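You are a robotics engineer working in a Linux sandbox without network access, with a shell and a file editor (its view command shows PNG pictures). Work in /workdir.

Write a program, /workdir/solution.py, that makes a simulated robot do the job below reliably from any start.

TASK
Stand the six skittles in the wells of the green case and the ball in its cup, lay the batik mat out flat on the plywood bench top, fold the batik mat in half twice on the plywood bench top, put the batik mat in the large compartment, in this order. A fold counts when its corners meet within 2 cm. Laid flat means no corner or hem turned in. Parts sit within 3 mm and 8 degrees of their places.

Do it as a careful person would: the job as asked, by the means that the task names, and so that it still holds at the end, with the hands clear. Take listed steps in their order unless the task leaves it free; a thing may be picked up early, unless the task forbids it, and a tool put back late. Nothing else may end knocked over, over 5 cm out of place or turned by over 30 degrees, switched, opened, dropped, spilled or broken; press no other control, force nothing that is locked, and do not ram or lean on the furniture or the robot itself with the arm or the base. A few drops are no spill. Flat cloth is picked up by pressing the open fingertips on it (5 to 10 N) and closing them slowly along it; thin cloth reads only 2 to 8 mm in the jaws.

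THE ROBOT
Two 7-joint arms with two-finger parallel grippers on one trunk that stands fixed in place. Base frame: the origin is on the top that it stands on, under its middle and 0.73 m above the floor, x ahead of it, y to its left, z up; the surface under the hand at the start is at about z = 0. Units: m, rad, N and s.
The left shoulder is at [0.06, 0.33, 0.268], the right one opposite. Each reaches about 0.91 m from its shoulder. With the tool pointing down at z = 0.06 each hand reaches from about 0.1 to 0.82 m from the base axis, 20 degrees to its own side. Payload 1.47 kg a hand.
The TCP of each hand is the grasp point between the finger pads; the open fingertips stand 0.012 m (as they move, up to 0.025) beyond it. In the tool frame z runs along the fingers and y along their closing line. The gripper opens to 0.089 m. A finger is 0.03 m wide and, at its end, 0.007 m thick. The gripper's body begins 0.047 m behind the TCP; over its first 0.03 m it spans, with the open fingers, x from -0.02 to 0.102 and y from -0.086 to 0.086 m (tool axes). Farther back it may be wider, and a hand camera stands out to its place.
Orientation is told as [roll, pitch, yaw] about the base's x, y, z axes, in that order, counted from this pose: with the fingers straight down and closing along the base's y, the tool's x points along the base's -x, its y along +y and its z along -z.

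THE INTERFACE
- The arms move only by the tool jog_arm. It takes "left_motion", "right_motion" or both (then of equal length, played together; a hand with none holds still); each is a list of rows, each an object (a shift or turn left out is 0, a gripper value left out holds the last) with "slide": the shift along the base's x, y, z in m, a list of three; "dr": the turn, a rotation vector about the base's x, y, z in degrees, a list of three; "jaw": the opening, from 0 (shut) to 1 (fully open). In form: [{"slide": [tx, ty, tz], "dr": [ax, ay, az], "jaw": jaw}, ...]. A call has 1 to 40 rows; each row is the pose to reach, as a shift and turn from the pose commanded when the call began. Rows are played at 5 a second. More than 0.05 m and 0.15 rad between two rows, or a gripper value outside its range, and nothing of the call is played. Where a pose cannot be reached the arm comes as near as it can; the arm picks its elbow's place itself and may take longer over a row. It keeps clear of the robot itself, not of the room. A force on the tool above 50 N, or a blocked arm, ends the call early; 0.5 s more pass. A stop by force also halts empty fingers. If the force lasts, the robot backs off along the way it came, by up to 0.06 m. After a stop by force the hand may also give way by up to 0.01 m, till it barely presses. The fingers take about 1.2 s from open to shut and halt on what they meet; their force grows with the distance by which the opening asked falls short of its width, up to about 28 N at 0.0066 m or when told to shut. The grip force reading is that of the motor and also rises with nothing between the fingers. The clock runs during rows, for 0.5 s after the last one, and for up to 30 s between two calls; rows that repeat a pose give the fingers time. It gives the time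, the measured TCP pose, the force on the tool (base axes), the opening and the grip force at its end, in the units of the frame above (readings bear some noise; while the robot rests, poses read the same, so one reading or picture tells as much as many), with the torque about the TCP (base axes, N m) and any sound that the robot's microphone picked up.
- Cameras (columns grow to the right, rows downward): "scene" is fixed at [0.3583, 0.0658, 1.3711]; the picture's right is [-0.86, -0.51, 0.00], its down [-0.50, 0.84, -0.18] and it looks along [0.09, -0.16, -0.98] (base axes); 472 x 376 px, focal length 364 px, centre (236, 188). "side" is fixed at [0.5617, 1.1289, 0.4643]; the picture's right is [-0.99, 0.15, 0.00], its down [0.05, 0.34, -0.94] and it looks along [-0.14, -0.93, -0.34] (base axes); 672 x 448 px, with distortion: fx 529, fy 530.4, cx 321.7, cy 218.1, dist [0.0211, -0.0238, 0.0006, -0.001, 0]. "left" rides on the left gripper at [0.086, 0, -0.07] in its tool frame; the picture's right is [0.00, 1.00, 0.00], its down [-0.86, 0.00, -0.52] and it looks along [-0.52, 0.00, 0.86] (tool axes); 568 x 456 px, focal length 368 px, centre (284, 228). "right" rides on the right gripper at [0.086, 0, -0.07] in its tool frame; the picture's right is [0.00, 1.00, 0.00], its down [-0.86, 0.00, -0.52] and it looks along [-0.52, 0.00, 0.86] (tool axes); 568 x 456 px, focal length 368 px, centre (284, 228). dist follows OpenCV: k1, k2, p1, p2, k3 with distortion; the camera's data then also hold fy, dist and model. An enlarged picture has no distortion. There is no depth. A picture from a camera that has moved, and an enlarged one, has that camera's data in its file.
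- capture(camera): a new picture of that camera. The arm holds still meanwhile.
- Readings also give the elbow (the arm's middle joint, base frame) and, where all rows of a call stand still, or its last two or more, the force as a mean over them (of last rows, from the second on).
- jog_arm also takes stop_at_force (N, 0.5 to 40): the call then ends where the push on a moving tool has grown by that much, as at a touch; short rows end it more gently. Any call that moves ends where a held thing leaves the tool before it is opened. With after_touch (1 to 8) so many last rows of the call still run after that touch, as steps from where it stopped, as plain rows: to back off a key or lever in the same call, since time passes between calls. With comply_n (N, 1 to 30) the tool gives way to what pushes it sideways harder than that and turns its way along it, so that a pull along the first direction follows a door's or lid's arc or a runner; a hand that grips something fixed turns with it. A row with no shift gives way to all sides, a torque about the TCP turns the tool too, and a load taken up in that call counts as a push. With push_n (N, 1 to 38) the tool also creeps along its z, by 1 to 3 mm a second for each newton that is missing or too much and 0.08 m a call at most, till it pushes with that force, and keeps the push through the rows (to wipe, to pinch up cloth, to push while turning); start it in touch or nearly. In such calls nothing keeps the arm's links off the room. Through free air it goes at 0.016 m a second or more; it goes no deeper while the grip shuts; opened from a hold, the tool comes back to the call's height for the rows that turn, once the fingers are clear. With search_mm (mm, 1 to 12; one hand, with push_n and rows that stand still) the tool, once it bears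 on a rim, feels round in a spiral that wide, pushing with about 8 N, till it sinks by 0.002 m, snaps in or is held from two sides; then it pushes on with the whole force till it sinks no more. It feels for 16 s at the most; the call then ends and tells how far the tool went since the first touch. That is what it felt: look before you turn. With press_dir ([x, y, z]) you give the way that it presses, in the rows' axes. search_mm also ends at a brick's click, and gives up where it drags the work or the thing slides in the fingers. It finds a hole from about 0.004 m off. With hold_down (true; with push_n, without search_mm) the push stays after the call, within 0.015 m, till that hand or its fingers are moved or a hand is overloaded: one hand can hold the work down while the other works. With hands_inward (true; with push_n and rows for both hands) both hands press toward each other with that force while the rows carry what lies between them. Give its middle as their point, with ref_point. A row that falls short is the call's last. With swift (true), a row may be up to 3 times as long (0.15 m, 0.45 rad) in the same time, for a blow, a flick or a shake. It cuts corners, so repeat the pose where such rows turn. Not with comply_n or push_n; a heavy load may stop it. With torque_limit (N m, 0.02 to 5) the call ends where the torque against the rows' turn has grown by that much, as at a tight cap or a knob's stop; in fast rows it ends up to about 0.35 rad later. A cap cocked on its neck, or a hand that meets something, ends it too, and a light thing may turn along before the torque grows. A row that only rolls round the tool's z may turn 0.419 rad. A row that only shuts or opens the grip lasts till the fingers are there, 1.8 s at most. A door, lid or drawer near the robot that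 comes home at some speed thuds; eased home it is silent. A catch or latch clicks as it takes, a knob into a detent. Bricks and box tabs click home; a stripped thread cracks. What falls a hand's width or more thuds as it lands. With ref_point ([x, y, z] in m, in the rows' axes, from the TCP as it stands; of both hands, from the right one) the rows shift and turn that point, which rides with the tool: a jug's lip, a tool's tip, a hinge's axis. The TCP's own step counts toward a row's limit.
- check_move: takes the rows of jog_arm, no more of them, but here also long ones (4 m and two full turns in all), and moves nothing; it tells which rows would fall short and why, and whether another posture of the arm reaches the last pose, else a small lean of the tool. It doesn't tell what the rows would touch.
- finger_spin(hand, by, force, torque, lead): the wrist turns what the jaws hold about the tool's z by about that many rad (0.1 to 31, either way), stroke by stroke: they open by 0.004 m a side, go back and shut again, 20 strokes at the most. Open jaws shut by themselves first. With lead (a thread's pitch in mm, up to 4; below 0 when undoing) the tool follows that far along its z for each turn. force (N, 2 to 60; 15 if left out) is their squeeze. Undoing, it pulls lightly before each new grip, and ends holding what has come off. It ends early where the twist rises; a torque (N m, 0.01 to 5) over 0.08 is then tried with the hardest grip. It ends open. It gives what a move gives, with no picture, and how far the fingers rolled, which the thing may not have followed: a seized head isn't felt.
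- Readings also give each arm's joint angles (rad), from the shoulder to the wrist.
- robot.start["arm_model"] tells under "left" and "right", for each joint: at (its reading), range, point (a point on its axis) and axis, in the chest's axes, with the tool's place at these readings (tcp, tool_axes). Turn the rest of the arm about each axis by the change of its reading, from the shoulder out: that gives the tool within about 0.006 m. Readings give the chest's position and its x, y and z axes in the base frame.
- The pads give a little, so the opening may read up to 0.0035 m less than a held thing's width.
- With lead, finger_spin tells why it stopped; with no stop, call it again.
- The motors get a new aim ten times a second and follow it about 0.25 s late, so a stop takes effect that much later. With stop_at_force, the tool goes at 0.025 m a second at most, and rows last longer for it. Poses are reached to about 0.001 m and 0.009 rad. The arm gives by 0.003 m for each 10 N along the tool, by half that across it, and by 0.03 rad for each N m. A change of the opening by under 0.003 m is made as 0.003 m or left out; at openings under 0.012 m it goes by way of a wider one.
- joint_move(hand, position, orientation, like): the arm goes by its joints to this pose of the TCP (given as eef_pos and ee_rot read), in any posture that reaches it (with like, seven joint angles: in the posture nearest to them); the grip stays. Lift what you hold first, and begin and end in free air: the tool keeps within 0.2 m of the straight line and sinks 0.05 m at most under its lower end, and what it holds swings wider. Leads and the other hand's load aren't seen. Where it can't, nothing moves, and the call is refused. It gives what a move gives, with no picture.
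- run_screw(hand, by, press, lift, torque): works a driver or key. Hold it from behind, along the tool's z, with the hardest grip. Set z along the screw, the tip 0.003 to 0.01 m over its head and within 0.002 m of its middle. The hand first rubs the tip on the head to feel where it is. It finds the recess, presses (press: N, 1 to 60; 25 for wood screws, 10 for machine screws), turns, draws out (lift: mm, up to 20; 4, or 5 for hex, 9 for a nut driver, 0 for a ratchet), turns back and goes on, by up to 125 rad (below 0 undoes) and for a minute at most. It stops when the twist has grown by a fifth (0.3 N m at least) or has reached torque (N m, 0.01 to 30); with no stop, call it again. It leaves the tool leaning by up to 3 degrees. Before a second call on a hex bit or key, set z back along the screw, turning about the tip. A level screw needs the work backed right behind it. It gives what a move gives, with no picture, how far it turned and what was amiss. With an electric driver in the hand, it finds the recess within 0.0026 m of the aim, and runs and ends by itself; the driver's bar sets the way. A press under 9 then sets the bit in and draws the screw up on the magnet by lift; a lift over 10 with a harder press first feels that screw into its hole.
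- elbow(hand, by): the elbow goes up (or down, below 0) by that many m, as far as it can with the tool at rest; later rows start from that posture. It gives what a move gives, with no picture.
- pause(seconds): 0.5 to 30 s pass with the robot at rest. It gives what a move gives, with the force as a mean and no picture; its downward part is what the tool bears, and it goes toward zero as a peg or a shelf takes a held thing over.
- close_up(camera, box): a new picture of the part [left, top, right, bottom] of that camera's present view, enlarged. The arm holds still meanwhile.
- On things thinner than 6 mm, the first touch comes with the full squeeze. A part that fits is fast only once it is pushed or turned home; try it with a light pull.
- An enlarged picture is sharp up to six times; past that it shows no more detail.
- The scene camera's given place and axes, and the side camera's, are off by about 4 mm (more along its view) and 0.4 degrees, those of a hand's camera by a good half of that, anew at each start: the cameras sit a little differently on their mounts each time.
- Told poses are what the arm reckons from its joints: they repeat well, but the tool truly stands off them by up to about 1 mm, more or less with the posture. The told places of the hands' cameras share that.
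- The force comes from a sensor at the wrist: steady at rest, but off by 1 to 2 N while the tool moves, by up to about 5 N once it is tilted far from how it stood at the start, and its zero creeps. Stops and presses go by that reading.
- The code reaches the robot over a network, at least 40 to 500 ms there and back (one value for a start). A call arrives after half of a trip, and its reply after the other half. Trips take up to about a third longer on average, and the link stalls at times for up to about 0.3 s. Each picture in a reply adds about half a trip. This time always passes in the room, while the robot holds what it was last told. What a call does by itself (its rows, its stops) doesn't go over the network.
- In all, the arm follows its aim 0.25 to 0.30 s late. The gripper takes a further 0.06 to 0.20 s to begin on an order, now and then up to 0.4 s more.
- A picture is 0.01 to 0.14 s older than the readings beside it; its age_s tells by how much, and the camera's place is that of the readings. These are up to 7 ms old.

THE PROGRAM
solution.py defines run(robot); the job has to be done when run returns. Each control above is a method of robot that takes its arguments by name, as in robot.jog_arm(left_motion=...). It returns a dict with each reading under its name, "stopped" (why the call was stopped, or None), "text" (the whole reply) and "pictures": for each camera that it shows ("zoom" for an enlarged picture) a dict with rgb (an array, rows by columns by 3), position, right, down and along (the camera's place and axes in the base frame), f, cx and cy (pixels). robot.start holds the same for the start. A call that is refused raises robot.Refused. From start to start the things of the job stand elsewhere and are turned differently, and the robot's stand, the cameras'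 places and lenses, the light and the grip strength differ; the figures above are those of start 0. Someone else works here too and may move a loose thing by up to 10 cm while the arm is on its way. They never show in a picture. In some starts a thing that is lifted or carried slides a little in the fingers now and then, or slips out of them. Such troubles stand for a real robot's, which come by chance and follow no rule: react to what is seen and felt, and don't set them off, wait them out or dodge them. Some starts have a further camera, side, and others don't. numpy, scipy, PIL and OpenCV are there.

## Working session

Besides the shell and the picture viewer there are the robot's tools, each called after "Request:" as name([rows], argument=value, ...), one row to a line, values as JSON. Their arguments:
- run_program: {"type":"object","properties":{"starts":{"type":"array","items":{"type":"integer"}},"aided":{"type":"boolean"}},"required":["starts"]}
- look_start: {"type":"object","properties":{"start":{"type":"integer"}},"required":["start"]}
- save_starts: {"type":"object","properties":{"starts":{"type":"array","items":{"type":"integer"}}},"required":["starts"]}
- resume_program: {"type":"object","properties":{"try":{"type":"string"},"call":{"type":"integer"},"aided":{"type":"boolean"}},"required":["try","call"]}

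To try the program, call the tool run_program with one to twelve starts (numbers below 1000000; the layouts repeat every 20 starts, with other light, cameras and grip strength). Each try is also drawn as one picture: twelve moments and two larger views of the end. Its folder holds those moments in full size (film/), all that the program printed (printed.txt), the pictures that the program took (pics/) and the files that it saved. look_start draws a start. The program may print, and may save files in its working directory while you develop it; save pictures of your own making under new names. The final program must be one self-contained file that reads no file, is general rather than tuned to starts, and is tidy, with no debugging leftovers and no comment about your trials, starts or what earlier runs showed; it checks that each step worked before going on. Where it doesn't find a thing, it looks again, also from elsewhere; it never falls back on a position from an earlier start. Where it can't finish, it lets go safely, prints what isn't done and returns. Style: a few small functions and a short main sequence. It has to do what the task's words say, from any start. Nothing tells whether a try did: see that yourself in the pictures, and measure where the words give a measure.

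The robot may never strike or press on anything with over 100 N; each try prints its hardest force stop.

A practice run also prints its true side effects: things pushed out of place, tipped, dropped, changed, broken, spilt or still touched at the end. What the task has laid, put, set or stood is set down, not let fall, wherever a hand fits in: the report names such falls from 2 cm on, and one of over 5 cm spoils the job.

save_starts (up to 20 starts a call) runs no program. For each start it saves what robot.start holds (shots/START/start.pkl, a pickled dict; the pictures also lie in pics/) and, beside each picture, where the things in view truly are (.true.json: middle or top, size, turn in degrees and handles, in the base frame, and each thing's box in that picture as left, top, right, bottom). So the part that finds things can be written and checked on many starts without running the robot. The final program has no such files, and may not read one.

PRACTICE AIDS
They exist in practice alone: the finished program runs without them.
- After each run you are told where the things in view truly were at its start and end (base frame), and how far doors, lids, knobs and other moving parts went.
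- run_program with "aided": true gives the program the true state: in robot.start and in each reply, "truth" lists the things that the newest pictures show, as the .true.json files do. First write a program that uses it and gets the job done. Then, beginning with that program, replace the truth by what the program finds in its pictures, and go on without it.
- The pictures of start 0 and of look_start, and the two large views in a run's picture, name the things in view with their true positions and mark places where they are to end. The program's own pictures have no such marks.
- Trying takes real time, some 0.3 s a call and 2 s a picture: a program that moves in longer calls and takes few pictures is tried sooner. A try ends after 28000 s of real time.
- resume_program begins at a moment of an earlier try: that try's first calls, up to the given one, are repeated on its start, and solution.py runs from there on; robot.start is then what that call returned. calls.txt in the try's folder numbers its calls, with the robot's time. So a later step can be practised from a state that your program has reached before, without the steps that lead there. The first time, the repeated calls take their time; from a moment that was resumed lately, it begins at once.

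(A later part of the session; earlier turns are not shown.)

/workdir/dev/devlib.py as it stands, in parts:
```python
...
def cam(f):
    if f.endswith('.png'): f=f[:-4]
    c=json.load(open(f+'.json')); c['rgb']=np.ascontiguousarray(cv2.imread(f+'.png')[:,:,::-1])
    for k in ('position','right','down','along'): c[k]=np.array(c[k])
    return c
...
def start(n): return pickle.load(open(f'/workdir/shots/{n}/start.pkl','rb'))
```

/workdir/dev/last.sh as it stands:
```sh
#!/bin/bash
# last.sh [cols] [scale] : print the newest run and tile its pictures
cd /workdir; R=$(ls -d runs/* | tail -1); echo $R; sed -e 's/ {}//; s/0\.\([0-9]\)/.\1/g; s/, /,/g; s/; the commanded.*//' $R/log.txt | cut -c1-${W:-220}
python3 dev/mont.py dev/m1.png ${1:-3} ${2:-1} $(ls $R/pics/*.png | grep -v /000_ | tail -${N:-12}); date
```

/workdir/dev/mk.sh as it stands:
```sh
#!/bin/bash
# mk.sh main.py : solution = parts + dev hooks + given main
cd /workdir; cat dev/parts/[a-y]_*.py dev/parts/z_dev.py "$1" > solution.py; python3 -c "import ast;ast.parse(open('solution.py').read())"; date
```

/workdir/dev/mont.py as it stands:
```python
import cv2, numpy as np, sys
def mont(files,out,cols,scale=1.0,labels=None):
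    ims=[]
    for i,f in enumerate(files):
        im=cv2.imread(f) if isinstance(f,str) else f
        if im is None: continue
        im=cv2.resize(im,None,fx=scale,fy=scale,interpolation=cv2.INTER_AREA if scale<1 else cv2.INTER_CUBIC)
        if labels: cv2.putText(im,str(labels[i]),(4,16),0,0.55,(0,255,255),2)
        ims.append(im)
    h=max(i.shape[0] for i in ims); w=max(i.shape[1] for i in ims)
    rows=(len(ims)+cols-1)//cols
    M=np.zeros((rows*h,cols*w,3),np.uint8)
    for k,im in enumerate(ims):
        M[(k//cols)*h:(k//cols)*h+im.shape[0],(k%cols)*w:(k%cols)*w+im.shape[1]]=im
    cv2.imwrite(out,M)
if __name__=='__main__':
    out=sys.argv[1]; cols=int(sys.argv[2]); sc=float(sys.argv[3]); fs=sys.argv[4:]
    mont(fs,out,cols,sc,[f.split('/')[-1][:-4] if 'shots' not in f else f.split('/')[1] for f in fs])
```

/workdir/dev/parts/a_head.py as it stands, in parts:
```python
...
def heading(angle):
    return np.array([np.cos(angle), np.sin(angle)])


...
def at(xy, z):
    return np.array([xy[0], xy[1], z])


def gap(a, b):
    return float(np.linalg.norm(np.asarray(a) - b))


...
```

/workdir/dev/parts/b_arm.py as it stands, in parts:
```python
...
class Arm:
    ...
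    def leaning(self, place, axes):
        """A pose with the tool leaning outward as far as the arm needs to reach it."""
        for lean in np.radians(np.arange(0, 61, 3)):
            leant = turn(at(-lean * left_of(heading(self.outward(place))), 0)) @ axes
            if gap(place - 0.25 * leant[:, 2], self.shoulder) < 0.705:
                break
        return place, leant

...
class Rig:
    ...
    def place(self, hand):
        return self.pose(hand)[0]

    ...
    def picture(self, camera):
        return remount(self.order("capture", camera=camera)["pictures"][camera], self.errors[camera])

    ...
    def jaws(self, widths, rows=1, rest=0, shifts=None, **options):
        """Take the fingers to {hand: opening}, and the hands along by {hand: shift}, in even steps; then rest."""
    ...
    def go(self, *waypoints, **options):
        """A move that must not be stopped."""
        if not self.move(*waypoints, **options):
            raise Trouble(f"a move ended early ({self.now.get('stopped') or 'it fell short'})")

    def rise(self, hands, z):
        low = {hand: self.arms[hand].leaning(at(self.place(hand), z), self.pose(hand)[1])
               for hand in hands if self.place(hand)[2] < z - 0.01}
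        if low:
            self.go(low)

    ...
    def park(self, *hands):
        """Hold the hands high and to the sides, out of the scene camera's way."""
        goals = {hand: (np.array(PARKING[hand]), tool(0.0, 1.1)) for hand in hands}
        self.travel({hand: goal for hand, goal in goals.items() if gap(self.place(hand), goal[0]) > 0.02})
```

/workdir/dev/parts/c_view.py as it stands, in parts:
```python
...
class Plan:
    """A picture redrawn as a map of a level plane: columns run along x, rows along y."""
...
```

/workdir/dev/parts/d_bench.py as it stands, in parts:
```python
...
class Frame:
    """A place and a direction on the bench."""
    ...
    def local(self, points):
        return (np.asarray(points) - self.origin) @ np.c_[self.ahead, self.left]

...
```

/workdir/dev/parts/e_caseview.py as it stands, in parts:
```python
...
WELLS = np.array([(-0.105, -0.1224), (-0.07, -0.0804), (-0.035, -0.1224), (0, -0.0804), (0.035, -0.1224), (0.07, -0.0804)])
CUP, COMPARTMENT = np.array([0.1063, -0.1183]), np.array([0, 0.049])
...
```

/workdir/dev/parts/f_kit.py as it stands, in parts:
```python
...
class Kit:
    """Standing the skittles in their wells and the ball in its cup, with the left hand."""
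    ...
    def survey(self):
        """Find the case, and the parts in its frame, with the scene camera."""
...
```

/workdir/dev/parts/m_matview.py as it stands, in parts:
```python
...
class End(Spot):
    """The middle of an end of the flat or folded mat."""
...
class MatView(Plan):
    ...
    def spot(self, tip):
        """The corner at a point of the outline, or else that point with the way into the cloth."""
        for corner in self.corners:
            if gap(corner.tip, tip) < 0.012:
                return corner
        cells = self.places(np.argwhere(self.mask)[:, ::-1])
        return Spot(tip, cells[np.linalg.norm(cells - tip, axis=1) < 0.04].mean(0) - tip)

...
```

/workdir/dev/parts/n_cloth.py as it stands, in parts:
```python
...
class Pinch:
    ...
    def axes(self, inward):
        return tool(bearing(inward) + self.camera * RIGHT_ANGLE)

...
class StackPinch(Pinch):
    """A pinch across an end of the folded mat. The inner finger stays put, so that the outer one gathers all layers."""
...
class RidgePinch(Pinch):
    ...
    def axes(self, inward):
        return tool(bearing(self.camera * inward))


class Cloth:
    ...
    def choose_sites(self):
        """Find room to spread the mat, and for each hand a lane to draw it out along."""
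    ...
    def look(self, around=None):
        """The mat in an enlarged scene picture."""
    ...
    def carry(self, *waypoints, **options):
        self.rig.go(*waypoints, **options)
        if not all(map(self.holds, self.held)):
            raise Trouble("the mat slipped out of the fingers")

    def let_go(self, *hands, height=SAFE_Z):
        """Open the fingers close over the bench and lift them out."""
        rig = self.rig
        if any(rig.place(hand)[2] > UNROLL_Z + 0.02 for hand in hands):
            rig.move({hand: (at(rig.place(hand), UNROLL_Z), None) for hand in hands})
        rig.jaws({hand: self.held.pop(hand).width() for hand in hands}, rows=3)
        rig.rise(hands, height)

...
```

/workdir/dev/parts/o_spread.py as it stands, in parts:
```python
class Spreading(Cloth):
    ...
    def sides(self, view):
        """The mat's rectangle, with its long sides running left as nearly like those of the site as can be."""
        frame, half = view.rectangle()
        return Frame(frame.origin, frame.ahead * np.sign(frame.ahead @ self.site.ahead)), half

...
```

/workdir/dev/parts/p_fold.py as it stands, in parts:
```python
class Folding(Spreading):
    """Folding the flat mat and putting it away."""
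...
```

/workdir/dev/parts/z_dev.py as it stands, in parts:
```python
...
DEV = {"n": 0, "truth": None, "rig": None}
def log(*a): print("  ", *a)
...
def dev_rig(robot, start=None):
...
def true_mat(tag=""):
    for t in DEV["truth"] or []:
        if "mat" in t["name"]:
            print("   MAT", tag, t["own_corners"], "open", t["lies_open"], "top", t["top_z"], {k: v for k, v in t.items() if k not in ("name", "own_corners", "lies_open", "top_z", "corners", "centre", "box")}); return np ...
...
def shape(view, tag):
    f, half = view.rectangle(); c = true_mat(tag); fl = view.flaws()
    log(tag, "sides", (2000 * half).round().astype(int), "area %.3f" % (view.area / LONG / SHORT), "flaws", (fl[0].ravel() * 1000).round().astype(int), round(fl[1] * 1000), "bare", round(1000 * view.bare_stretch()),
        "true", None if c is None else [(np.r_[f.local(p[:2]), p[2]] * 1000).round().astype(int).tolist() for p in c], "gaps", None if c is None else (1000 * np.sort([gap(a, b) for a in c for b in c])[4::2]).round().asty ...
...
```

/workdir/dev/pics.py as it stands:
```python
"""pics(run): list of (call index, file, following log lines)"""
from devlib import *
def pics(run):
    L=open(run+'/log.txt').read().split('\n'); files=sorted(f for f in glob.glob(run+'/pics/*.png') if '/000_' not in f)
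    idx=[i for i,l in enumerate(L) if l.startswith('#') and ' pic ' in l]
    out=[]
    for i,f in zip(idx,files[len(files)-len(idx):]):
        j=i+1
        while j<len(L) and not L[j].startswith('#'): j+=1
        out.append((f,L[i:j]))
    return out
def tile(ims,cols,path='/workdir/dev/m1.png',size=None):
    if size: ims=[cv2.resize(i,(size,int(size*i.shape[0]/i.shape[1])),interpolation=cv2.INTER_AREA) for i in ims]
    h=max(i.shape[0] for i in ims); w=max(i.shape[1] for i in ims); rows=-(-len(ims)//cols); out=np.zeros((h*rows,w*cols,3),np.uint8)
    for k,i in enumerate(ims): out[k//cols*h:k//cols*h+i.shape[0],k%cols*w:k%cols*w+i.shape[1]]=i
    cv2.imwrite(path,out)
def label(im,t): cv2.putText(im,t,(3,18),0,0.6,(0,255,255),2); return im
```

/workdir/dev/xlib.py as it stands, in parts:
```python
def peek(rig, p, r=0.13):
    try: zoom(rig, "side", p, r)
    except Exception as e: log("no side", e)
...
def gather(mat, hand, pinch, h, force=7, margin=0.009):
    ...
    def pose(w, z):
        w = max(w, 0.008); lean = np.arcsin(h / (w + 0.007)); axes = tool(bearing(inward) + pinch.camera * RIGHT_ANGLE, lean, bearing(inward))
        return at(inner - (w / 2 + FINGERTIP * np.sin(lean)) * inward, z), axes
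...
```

View /workdir/dev/m1.png

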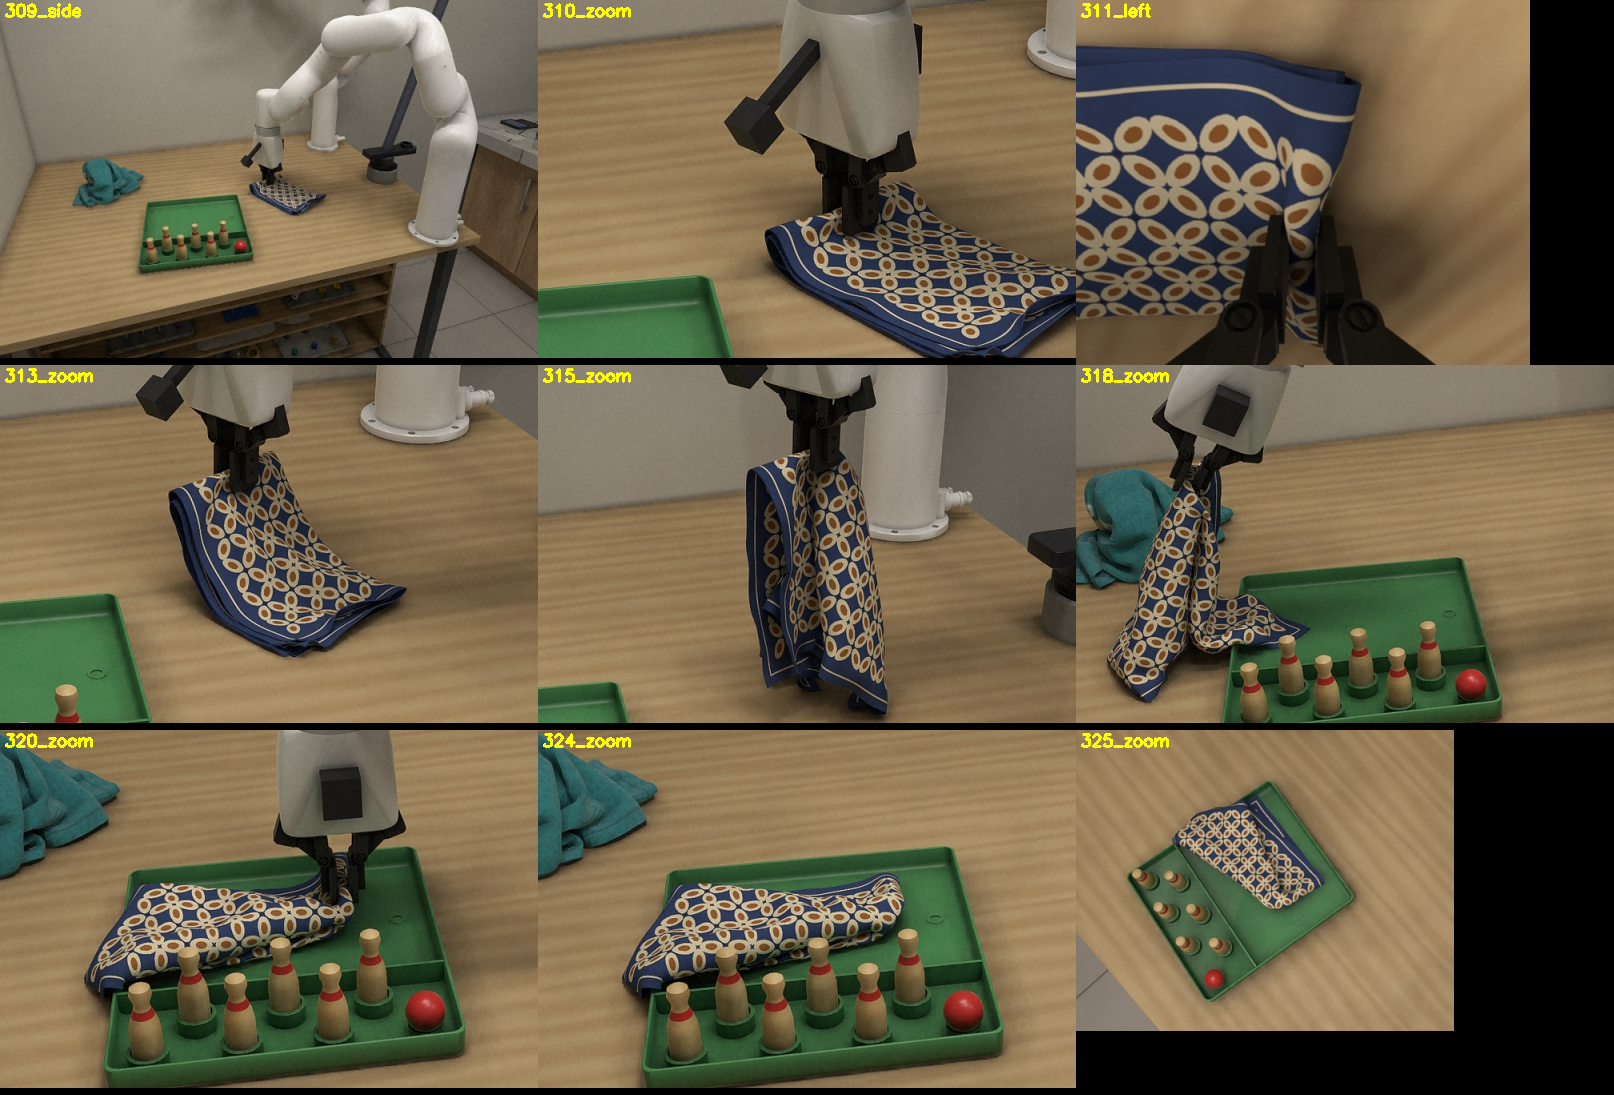

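```bash
cd /workdir; cat > dev/x.py <<'E'
def work(robot):
    rig = dev_rig(robot); kit = Kit(rig); kit.survey(); case = kit.case
    self = mat = Folding(rig); mat.choose_sites(); view = mat.look(); shape(view, "before")
    arm, (frame, (short, long)) = self.rig.arms["left"], self.sides(view)
    pinch = StackPinch(End(frame(0, -long), frame.left, short), -1, 0.036)
    gather(mat, "left", pinch, 0.004)
    middle = case(*COMPARTMENT); drawn = case.ahead * np.sign(case.ahead[0])
    def P(d, z): return {"left": arm.leaning(at(middle + d * drawn, z), pinch.axes(-drawn))}
    self.carry(P(-0.2, 0.04), step=0.02); peek(rig, at(middle - 0.25 * drawn, 0.02), 0.16); true_mat("aligned")
    self.carry(P(-0.17, 0.085), P(-0.09, 0.085), step=0.02); peek(rig, at(middle - 0.1 * drawn, 0.02), 0.16); true_mat("over")
    self.carry(P(0.0, 0.06), step=0.02); peek(rig, at(middle - 0.05 * drawn, 0.02), 0.16); true_mat("half")
    self.carry(P(0.08, 0.05), step=0.02); peek(rig, at(middle, 0.02), 0.16); true_mat("down")
    self.let_go("left"); rig.park("left"); peek(rig, at(middle, 0.02), 0.16)
    view = mat.look(middle); shape(view, "packed")
    log("in case", case.local(view.outline).min(0) - COMPARTMENT, case.local(view.outline).max(0) - COMPARTMENT)
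E
cat dev/xlib.py dev/x.py > dev/main_x12.py; dev/mk.sh dev/main_x12.py
```

```text
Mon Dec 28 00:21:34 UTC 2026
```

Request:
resume_program(try="027_start30", call=252, aided=true)

```text
start 30: the program ran to its end; ended at 479 s after 29 calls; force stops 0; side effects: none; picture: runs/030_start30/film.png
truly, at the start (base frame, m): green game case middle [0.667, 0.127, 0.012], turned 172.0 degrees; red ball middle [0.556, 0.092, 0.02], turned 172.0 degrees; wooden skittle middle [0.755, 0.11, 0.041], turned 172.0 degrees; wooden skittle middle [0.687, 0.114, 0.041], turned 172.0 degrees; wooden skittle middle [0.621, 0.128, 0.041], turned 172.0 degrees; wooden skittle middle [0.738, 0.021, 0.041], turned 172.0 degrees; wooden skittle middle [0.672, 0.036, 0.041], turned 172.0 degrees; wooden skittle middle [0.604, 0.04, 0.041], turned 172.0 degrees; batik mat middle [0.438, 0.165, 0.021], its own corners [[0.494, 0.091, 0.001], [0.332, 0.145, 0.001], [0.384, 0.111, 0.019], [0.538, 0.197, 0.001]], 22% lying open; plywood bench top top [0.546, -0.058, 0.0], turned -180.0 degrees; large compartment top [0.66, 0.079, 0.004], turned 172.0 degrees
truly, at the end (base frame, m): green game case middle [0.667, 0.127, 0.012], turned 172.0 degrees; red ball middle [0.577, 0.258, 0.024], turned -177.0 degrees; wooden skittle middle [0.787, 0.234, 0.041], turned 172.0 degrees; wooden skittle middle [0.748, 0.197, 0.041], turned 172.0 degrees; wooden skittle middle [0.678, 0.206, 0.041], turned 172.0 degrees; wooden skittle middle [0.609, 0.216, 0.041], turned 172.0 degrees; wooden skittle middle [0.649, 0.253, 0.041], turned 172.0 degrees; wooden skittle middle [0.718, 0.243, 0.041], turned 172.0 degrees; batik mat middle [0.663, 0.071, 0.008],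 its own corners [[0.586, 0.15, 0.018], [0.567, 0.147, 0.005], [0.573, 0.151, 0.005], [0.569, 0.14, 0.019]], 26% lying open; plywood bench top top [0.546, -0.058, 0.0], turned -180.0 degrees; large compartment top [0.66, 0.079, 0.004], turned 172.0 degrees
None
```

```bash
cd /workdir; N=6 dev/last.sh 3 0.8 | sed -n '/before sides/,$p'
```

```text
   before sides [143 204] area .247 flaws [1 0 1 9] 7 bare 316 true [[57,105,16],[64,102,1],[70,96,1],[60,110,11]] gaps [ 8  9 14 17 20 22]
#6 t45.6 joint L [ .406 -.074  .19 ] r[   0    0 -154] F[-.2,.1,.1] o39.6 c.20 s.0
#7 t451.6 jog_a L [ .407 -.072  .171] r[   0    0 -154] F[.1,.0,-.3] o39.6 c.20 s.0
#8 pic {'camera': 'left'}
   take left [ .412 -.085] -> [ .404 -.082] 116 .0 False
#9 t453.8 jog_a L [ .398 -.072  .031] r[  -5    0 -154] F[.1,.2,-.2] o44.8 c.20 s.0
#10 t455.5 jog_a L [ .399 -.072  .025] r[  -4    0 -154] F[-.4,.8,6.4] o45.5 c.20 s.0
   moment [-.041 -.051  .034]
#11 t458.7 jog_a L [ .395 -.062  .027] r[ -15    0 -154] F[1.7,-3.7,6.0] o11.5 c.20 s.0
   moment [-.08   .059  .026]
#12 t46.0 jog_a L [ .392 -.057  .04 ] r[  -1    0 -154] F[-.1,.2,-.4] o11.5 c.20 s.0
#13 t462.6 jog_a L [.465 .098 .04 ] r[  0   0 -98] F[.0,-.2,-.2] o11.2 c.23 s-.1
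#14 pic {'camera': 'side'}
#15 pic {'camera': 'side','box': [244,189,450,327]}
   MAT aligned [[.293,.166,.016],[.296,.172,.001],[.302,.178,.001],[.287,.169,.012]] open .25 top .032
#16 t465.6 jog_a L [.575 .082 .084] r[  0   0 -98] F[-.3,.2,-.8] o11.2 c.25 s-.1
#17 pic {'camera': 'side','box': [178,194,388,334]}
   MAT over [[.421,.168,.014],[.41,.166,.001],[.417,.172,.001],[.405,.161,.015]] open .23 top .077
#18 t467.8 jog_a L [.664 .071 .061] r[  0   0 -98] F[.0,.1,.0] o11.2 c.23 s-.1
#19 pic {'camera': 'side','box': [155,195,367,336]}
   MAT half [[.51,.164,.026],[.499,.16,.001],[.507,.165,.006],[.495,.155,.012]] open .23 top .053
#20 t47.1 jog_a L [.743 .06  .05 ] r[  9  -2 -98] F[.0,.1,-.5] o11.2 c.17 s-.2
#21 pic {'camera': 'side','box': [132,197,345,339]}
   MAT down [[.586,.15,.018],[.567,.147,.005],[.573,.151,.005],[.569,.14,.019]] open .24 top .042
#22 t472.4 jog_a L [.743 .06  .05 ] r[  9  -2 -98] F[.0,.0,-.3] o44.8 c.17 s-.2
#23 t474.1 jog_a L [.743 .059 .189] r[ 12  -3 -98] F[.5,-.3,-.2] o44.8 c.22 s-.2
#24 t478.2 joint L [.38 .48 .48] r[   0   63 -180] F[-.5,.1,-.4] o44.8 c.04 s.0
#25 pic {'camera': 'side','box': [132,197,345,339]}
#26 pic {'camera': 'scene','box': [63,146,247,293]}
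    area .0303 whole True [([.577,.141],-50,np.float32(.59),True),([.561,-.001],47,np.float32(.04),True),([.783,.12],-147,np.float32(.01),True),([.762,-.017],129,np.float32(.0),True)]
   MAT  [[.586,.15,.018],[.567,.147,.005],[.573,.151,.005],[.569,.14,.019]] open .26 top .028
   MAT packed [[.586,.15,.018],[.567,.147,.005],[.573,.151,.005],[.569,.14,.019]] open .26 top .028
   packed sides [145 207] area .255 flaws [3 1 2 7] 6 bare 382 true [[78,91,18],[73,110,5],[77,104,5],[66,107,19]] gaps [ 7 16 18 18 20 23]
   in case [-.114 -.069] [.1   .086]
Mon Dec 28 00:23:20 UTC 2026
```

View /workdir/dev/m1.png

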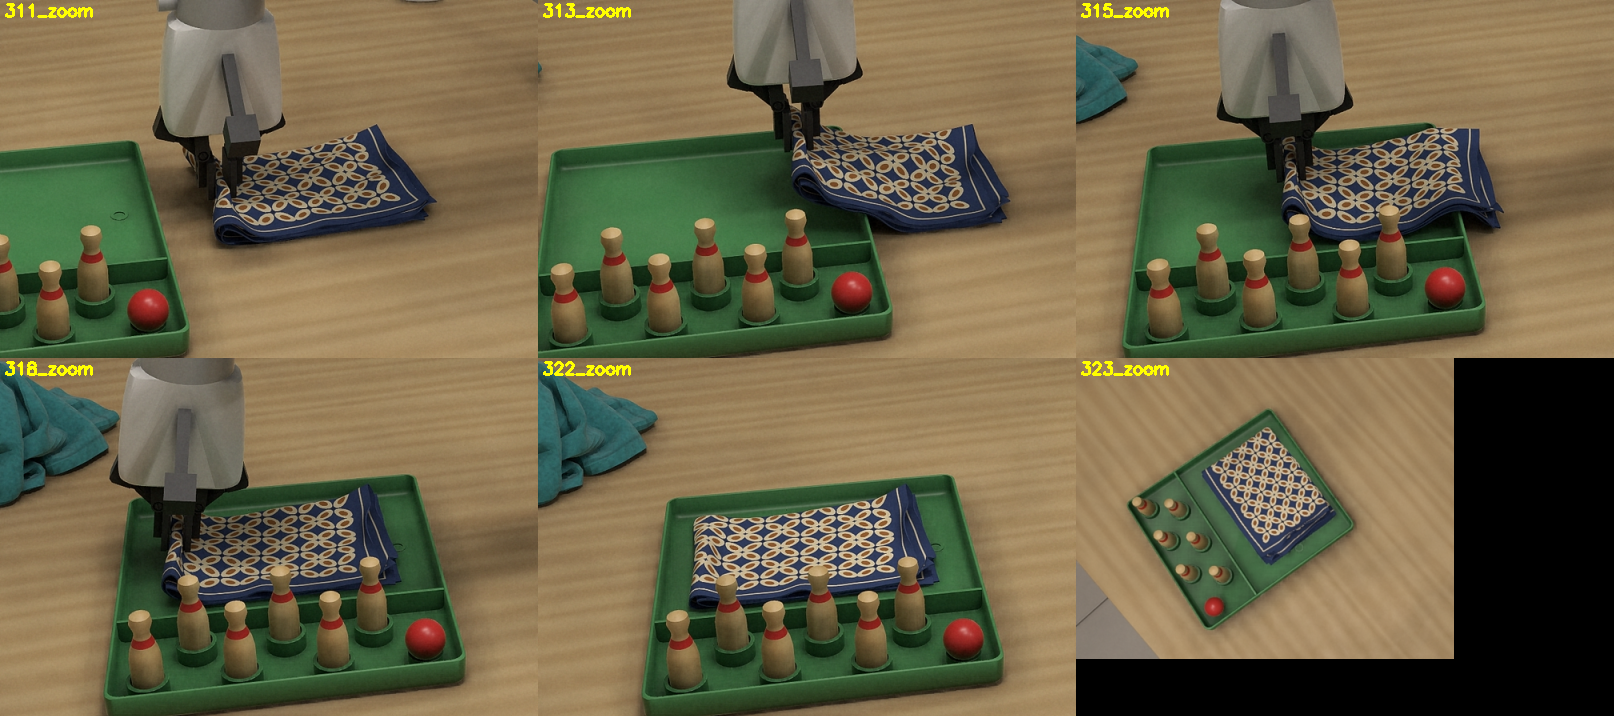

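```bash
cd /workdir/dev; cat > t.py <<'E'
from pics import *
ims=[]
for n in range(20):
    T=json.load(open(f'/workdir/shots/{n}/pics/000_scene.true.json'))['things']
    c=[t for t in T if 'case' in t['name']][0]; case=Frame(c['centre'][:2],heading(np.radians(c['yaw'])))
    pic=start(n)['pictures']['scene']; p=Plan(pic,(0.6,0.0),0.5,cell=0.003)
    im=cv2.remap(pic['rgb'],p.pixels,None,cv2.INTER_LINEAR)[:,:,::-1].copy()
    px=lambda q:tuple(int(t) for t in (q-p.origin)/p.cell)
    for w in WELLS: cv2.circle(im,px(case(*w)),4,(0,0,255),-1)
    cv2.circle(im,px(np.array([0.06,0.33])),int(0.7/0.003),(255,255,255),1)
    ims.append(label(im[::-1].copy(),f"{n} {c['yaw']:.0f}"))
tile(ims,5)
E
python3 t.py
```

```text
(no output)
```

View /workdir/dev/m1.png

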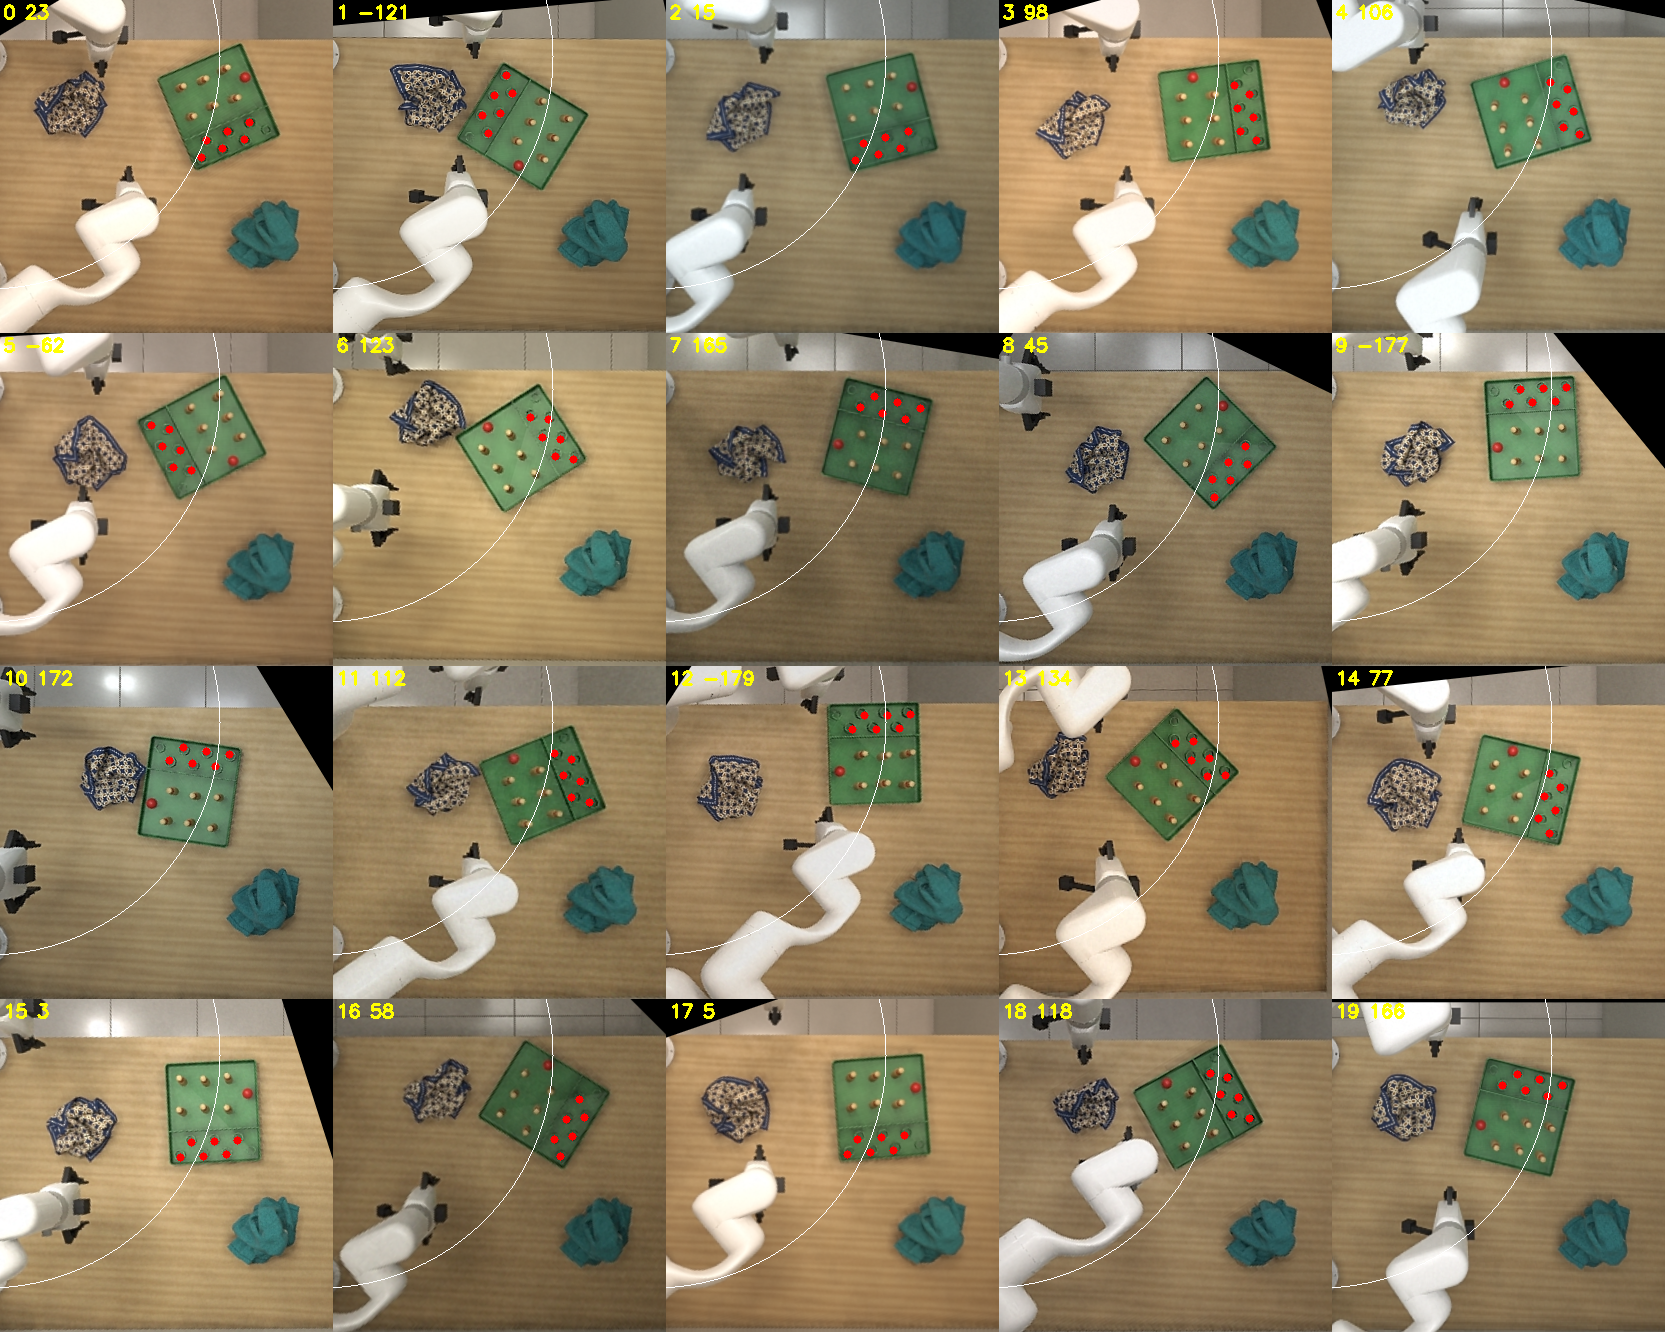

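```bash
cd /workdir; cat >> dev/xlib.py <<'E'
def corners(rig, frame, tag, pic=True):
    if pic: rig.picture("right")
    c = np.array([t for t in DEV["truth"] if "mat" in t["name"]][0]["own_corners"])
    print("RES", tag, [(np.r_[frame.local(p[:2]), p[2]] * 1000).round().astype(int).tolist() for p in c], round(1000 * max(gap(a, b) for a in c for b in c)))
def results(): return "".join(l for l in open("log.txt") if "RES" in l)
E
cat > dev/x.py <<'E'
def work(robot):
    rig = dev_rig(robot); self = mat = Folding(rig); mat.choose_sites(); view = mat.look(); shape(view, "before")
    frame, (short, long) = self.sides(view); corners(rig, frame, "strip", False)
    pinch = StackPinch(End(frame(0, -long), frame.left, short), -1, DEPTH)
    gather(mat, "right", pinch, 0.002)
    start, target = self.rig.place("right")[:2], End(pinch.spot.tip + 2 * long * frame.left, -frame.left, short)
    def arc(*stations):
        end = target.tip + (pinch.depth + 0.013) * target.inward + 0.005 * frame.ahead
        return ({"right": (at(start + share * (end - start), z), None)} for share, z in stations)
    self.carry(*arc((0.2, 0.11), (0.5, 0.17), (0.7, 0.16), (0.9, 0.11), (1.0, 0.07)), step=0.04)
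    rig.jaws({"right": 0.04}); rig.rise(["right"], 0.15); corners(rig, frame, "folded"); peek(rig, at(frame(0, long), 0.01), 0.07)
    axes = rig.pose("right")[1]
    for a, d in ((0, 0.02), (0.04, 0.02), (0.06, 0.012)):
        p = frame(a, long - d)
        rig.go({"right": (at(p, 0.06), axes)}, {"right": (at(p, 0.035), axes)}, width=0.0); rig.jaws({"right": 0}, rest=20, push_n=10)
        rig.rise(["right"], 0.15); corners(rig, frame, f"pressed {a}"); peek(rig, at(frame(0, long), 0.01), 0.07)
    return results()
DEPTH = 0.024
E
cat dev/xlib.py dev/x.py > dev/main_x12.py; dev/mk.sh dev/main_x12.py
```

```text
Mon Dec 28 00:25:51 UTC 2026
```

Request:
resume_program(try="027_start30", call=235, aided=true)

```text
start 30: the program ran to its end; ended at 472 s after 36 calls; force stops 0; side effects: none; picture: runs/031_start30/film.png
truly, at the start (base frame, m): green game case middle [0.667, 0.127, 0.012], turned 172.0 degrees; red ball middle [0.556, 0.092, 0.02], turned 172.0 degrees; wooden skittle middle [0.755, 0.11, 0.041], turned 172.0 degrees; wooden skittle middle [0.687, 0.114, 0.041], turned 172.0 degrees; wooden skittle middle [0.621, 0.128, 0.041], turned 172.0 degrees; wooden skittle middle [0.738, 0.021, 0.041], turned 172.0 degrees; wooden skittle middle [0.672, 0.036, 0.041], turned 172.0 degrees; wooden skittle middle [0.604, 0.04, 0.041], turned 172.0 degrees; batik mat middle [0.438, 0.165, 0.021], its own corners [[0.494, 0.091, 0.001], [0.332, 0.145, 0.001], [0.384, 0.111, 0.019], [0.538, 0.197, 0.001]], 22% lying open; plywood bench top top [0.546, -0.058, 0.0], turned -180.0 degrees; large compartment top [0.66, 0.079, 0.004], turned 172.0 degrees
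truly, at the end (base frame, m): green game case middle [0.667, 0.127, 0.012], turned 172.0 degrees; red ball middle [0.577, 0.258, 0.024], turned -177.0 degrees; wooden skittle middle [0.787, 0.234, 0.041], turned 172.0 degrees; wooden skittle middle [0.748, 0.197, 0.041], turned 172.0 degrees; wooden skittle middle [0.678, 0.206, 0.041], turned 172.0 degrees; wooden skittle middle [0.609, 0.216, 0.041], turned 172.0 degrees; wooden skittle middle [0.649, 0.253, 0.041], turned 172.0 degrees; wooden skittle middle [0.718, 0.243, 0.041], turned 172.0 degrees; batik mat middle [0.371, 0.003, 0.004], its own corners [[0.395, 0.109, 0.011], [0.386, 0.124, 0.002], [0.394, 0.122, 0.002], [0.383, 0.12, 0.012]], 26% lying open; plywood bench top top [0.546, -0.058, 0.0], turned -180.0 degrees; large compartment top [0.66, 0.079, 0.004], turned 172.0 degrees
RES strip [[60, -199, 1], [57, 217, 1], [65, 213, 1], [58, -200, 6]] 417
RES folded [[63, 193, 13], [63, 210, 2], [69, 205, 2], [55, 205, 16]] 21
RES pressed 0 [[64, 193, 13], [63, 210, 2], [69, 205, 2], [56, 206, 16]] 20
RES pressed 0.04 [[66, 193, 11], [64, 211, 2], [71, 206, 2], [60, 208, 13]] 20
RES pressed 0.06 [[66, 193, 11], [64, 211, 2], [71, 206, 2], [60, 208, 12]] 20
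```

```bash
cd /workdir; N=9 dev/last.sh 3 0.7 | sed -n '/before sides/,$p' | grep -v pic | head -12
```

```text
   before sides [142 407] area .489 flaws [ 1  2 10  5] 8 bare 362 true [[60,-199,1],[57,217,1],[65,213,1],[58,-200,6]] gaps [  6   9 411 412 416 417]
RES strip [[60,-199,1],[57,217,1],[65,213,1],[58,-200,6]] 417
#4 t421.8 joint R [ .5   -.272  .19 ] r[   0    0 -155] F[.1,.4,.2] o4.3 c.12 s.6
#5 t422.8 jog_a R [ .499 -.271  .17 ] r[   0    0 -155] F[-.2,.5,.0] o4.3 c.12 s.6
   take right [ .502 -.279] -> [ .493 -.277] 115 .0 False
#7 t424.9 jog_a R [ .49  -.272  .032] r[  -3    0 -155] F[.2,.4,.1] o33.7 c.12 s.6
#8 t426.6 jog_a R [ .491 -.272  .026] r[  -3    0 -155] F[-2.0,.0,6.2] o33.7 c.12 s.6
   moment [ .065 -.069 -.007]
#9 t434.6 jog_a R [ .487 -.262  .026] r[  -8    0 -155] F[.0,.3,7.2] o3.6 c.12 s.5
   moment [ .002 -.075  .01 ]
#10 t436.0 jog_a R [ .485 -.262  .042] r[   0    0 -155] F[-.1,.6,.1] o2.9 c.14 s.6
#11 t439.1 jog_a R [.366 .005 .126] r[   0    0 -155] F[.0,.2,-.6] o2.9 c.02 s.8
```

View /workdir/dev/m1.png

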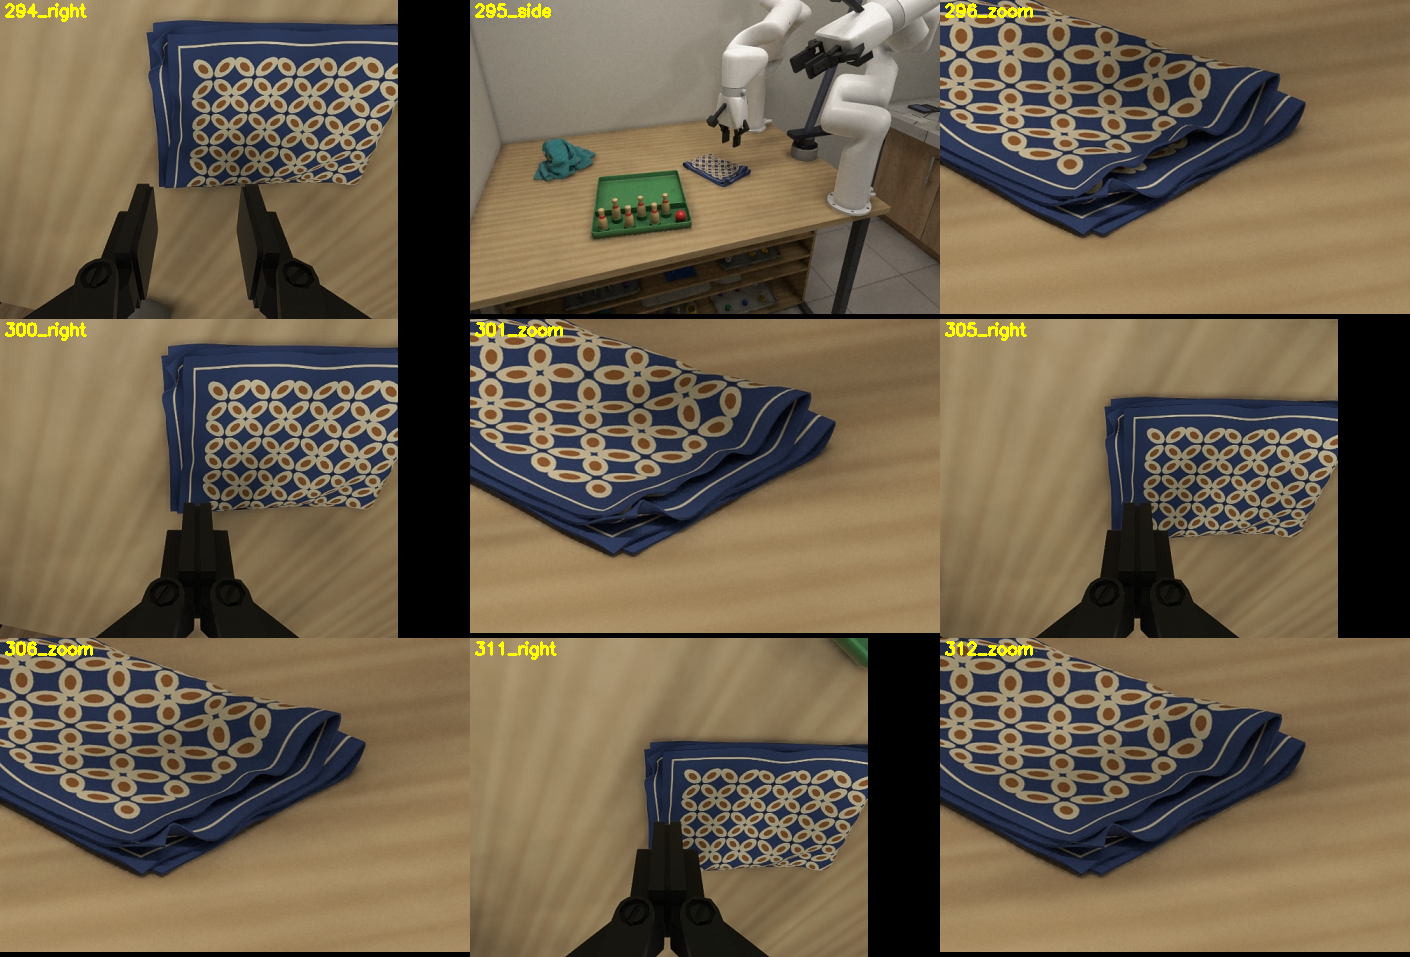

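```bash
cd /workdir/dev; cat > t.py <<'E'
from pics import *
ims=[]
for s in (20,22,23,24,25,28,31):
    P=pics(f'/workdir/runs/027_start{s}'); k=0
    for f,l in P:
        if any(x.startswith('   spread sides') for x in l):
            k+=1
            if s==23 and k>2 or s==20 and k>4 or s in(22,24,25) and k>1 or k>4: continue
            pic=cam(f); p=Plan(pic,(0.42,-0.07),0.29,cell=0.0015)
            im=cv2.remap(pic['rgb'],p.pixels,None,cv2.INTER_LINEAR)[::-1,:,::-1].copy()
            ims.append(label(im,f"{s}.{k}"))
tile(ims,6,size=320); print(len(ims))
E
python3 t.py; cd ..; for s in 20 22 24 25 28 31; do echo == $s; sed -n '/^   call/,$p' runs/027_start$s/log.txt | grep -E "^   (span|tail|spread|Trouble|take)" | sed -e 's/, /,/g; s/true.*//; s/->.*\]//; s/0\.\([0-9][0-9][0-9]\)[0-9]*/.\1/g; s/  */ /g' | head -32 | tr '\n' ';' | cut -c1-1500; echo; done
```

```text
17
== 20
 take right [0.2 0.17] 10 0.0 False; tail [.446 .082] .834 False .371; take left [.446 .082] -144 0.85 False; take left [.449 .081] -141 0.49 False; span .358; spread sides [228 408] area .760 flaws [ 5 4 3 18] 20 bare 369 ; take left [.293 .142] -24 1.0 True; Trouble a move ended early (stopped in row 32 (left hand): the held thing left the tool; the commanded pose is now the measured one); take left [.371 0.19 ] -92 0.78 True; tail [ .352 -.219] .955 True .457; take right [ .352 -.219] 123 1.0 True; span .479; take right [ .581 -.095] -168 1.0 True; span .401; Trouble the mat slipped out of the fingers; take right [ .313 -0.05 ] 20 1.0 True; tail [.408 0.14 ] 1.0 True .429; take left [.408 0.14 ] -80 1.0 True; span .477; take right [ .509 -.109] -169 1.0 True; span .355; spread sides [280 384] area .787 flaws [ 2 74 12 1] 65 bare 171 ; take right [ .644 -.154] 163 1.0 True; tail [.452 .114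] 1.0 True .405; take left [.452 .114] -66 1.0 True; span .476; take right [ 0.49 -.121] -172 1.0 True; span .357; spread sides [273 405] area .822 flaws [ 7 24 6 36] 55 bare 183 ; take left [.276 .081] 10 0.0 False; take right [ .374 -.217] 20 0.0 False; span .315;

== 22
 take left [.438 .217] 172 0.04 True; tail [ .459 -.155] 1.0 True .407; take right [ .459 -.155] 107 1.0 True; span .464; take right [ .532 -.062] -157 1.0 True; span .350; spread sides [268 351] area .695 flaws [ 8 69 3 2] 56 bare 193 ; take right [ .376 -.255] 61 1.0 True; tail [.359 .161] 1.0 True .453; take left [.359 .161] -94 1.0 True; span .478; take right [ .561 -.085] -165 1.0 True; span .360; spread sides [285 408] area .984 flaws [10 5 10 6] 9 bare 17 ; take left [.362 .136] -66 0.0 False; take right [ .531 -.235] 114 0.0 False; take right [ .537 -.238] 114 0.0 False; take right [.361 .132] -66 0.0 False; take left [ .451 -.048] 116 0.0 False; take left [ .452 -0.05 ] 116 0.0 False;

== 24
 take left [.447 .253] -163 0.08 True; tail [ .403 -.111] 1.0 True .352; take right [ .403 -.111] 112 1.0 True; span .430; take left [.471 .002] -158 1.0 True; span .371; spread sides [234 403] area .840 flaws [ 5 7 3 11] 53 bare 55 ; take left [ .229 -.014] 25 0.0 False; take right [ 0.39 -.283] 32 0.0 False; span .318; spread sides [288 407] area .989 flaws [1 1 9 8] 7 bare 27 ; take left [.315 .092] -65 0.0 False; take right [ .486 -.278] 115 0.0 False; take right [ .518 -.266] 115 0.0 False; take right [.338 .097] -65 0.0 False; take left [ .428 -.073] 116 0.0 False; take left [ .426 -.075] 116 0.0 False;

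== 25
 take left [.379 .251] -93 1.0 True; tail [ .398 -.064] .068 True .306; take right [ .398 -.064] 64 0.11 False; tail [.383 .144] 1.0 True .432; take left [.383 .144] -74 1.0 True; span .479; take right [ .534 -.152] -173 1.0 True; span .393; spread sides [255 410] area .914 flaws [ 7 4 13 2] 40 bare 220 ; take left [.249 .034] 17 0.0 False; take right [ .357 -.267] 24 0.0 False; span .323; spread sides [290 411] area 1.005 flaws [0 2 8 1] 6 bare 53 ; take left [.319 .111] -65 0.0 False; take right [ .496 -0.26 ] 115 0.0 False; take right [ .529 -.251] 115 0.0 False; take right [ .523 -.255] 115 0.0 False; take right [ .522 -.257] 115 0.0 False; take right [.347 .119] -65 0.0 False; take left [ .442 -.069] 116 0.0 False;

== 28
 take left [.313 0.05 ] 36 0.0 False; tail [ .356 -.123] 1.0 True .361; take right [ .356 -.123] 66 1.0 True; span .396; spread sides [168 415] area .458 flaws [72 94 1 3] 72 bare 252 ; take right [ .412 -.197] 48 1.0 True; tail [.485 .125] 0.0 True .420; take left [.485 .125] -105 0.0 False; span .477; take right [ .548 -.101] -166 1.0 True; span .371; spread sides [255 404] area .873 flaws [4 4 2 3] 6 bare 370 ; take left [.255 0.04 ] 19 0.0 False; take right [ .368 -.253] 22 0.0 False; span .319; spread sides [286 407] area .984 flaws [6 1 6 4] 5 bare 174 ; take left [.476 0.14 ] -154 0.0 False; take right [ .611 -.147] -155 0.0 False; span .320; spread sides [283 408] area .976 flaws [4 2 7 4] 5 bare 6 ; take left [.343 .131] -64 0.0 False; take right [ 0.52 -.238] 116 0.0 False; take right [ .527 -.238] 114 0.0 False; take right [ .521 -.241] 114 0.0 False; take right [.352 .133] -66 0.0 False; take left [ .443 -.051] 116 0.0 False; take left [ 0.44 -.053] 116 0.0 False;

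== 31
 take left [0.32 .143] 3 0.1 True; tail [ .426 -.156] 1.0 True .400; take right [ .426 -.156] 77 1.0 True; span .458; take right [ .544 -.098] -169 1.0 True; span .389; spread sides [250 392] area .727 flaws [14 84 4 4] 71 bare 105 ; take left [0.49 .174] -121 1.0 True; tail [ .418 -.221] .961 True .464; take right [ .418 -.221] 88 1.0 True; span .479; take left [.466 .052] -138 1.0 True; span .393; spread sides [236 406] area .507 flaws [191 3 8 1] 117 bare 230 ; take left [.457 .163] -107 1.0 True; tail [ .498 -.129] .114 True .393; take right [ .498 -.129] 138 0.1 True; span .428; take left [.413 .075] -121 1.0 True; span .383; spread sides [266 405] area .809 flaws [ 6 15 64 7] 56 bare 170 ; take left [ .269 -.029] 28 0.0 False; take right [ .459 -.279] 40 0.0 False; span .317; spread sides [286 409] area .984 flaws [ 2 12 20 6] 14 bare 45 ; take left [.201 .004] 18 0.0 False; take right [ .335 -.287] 24 0.0 False; span .322; spread sides [286 410] area .986 flaws [ 2 10 12 4] 10 bare 58 ; take left [.314 .104] -65 0.0 False; take right [ .486 -.269] 115 0.0 False; take right [ .518 -.257] 115 0.0 False;
```

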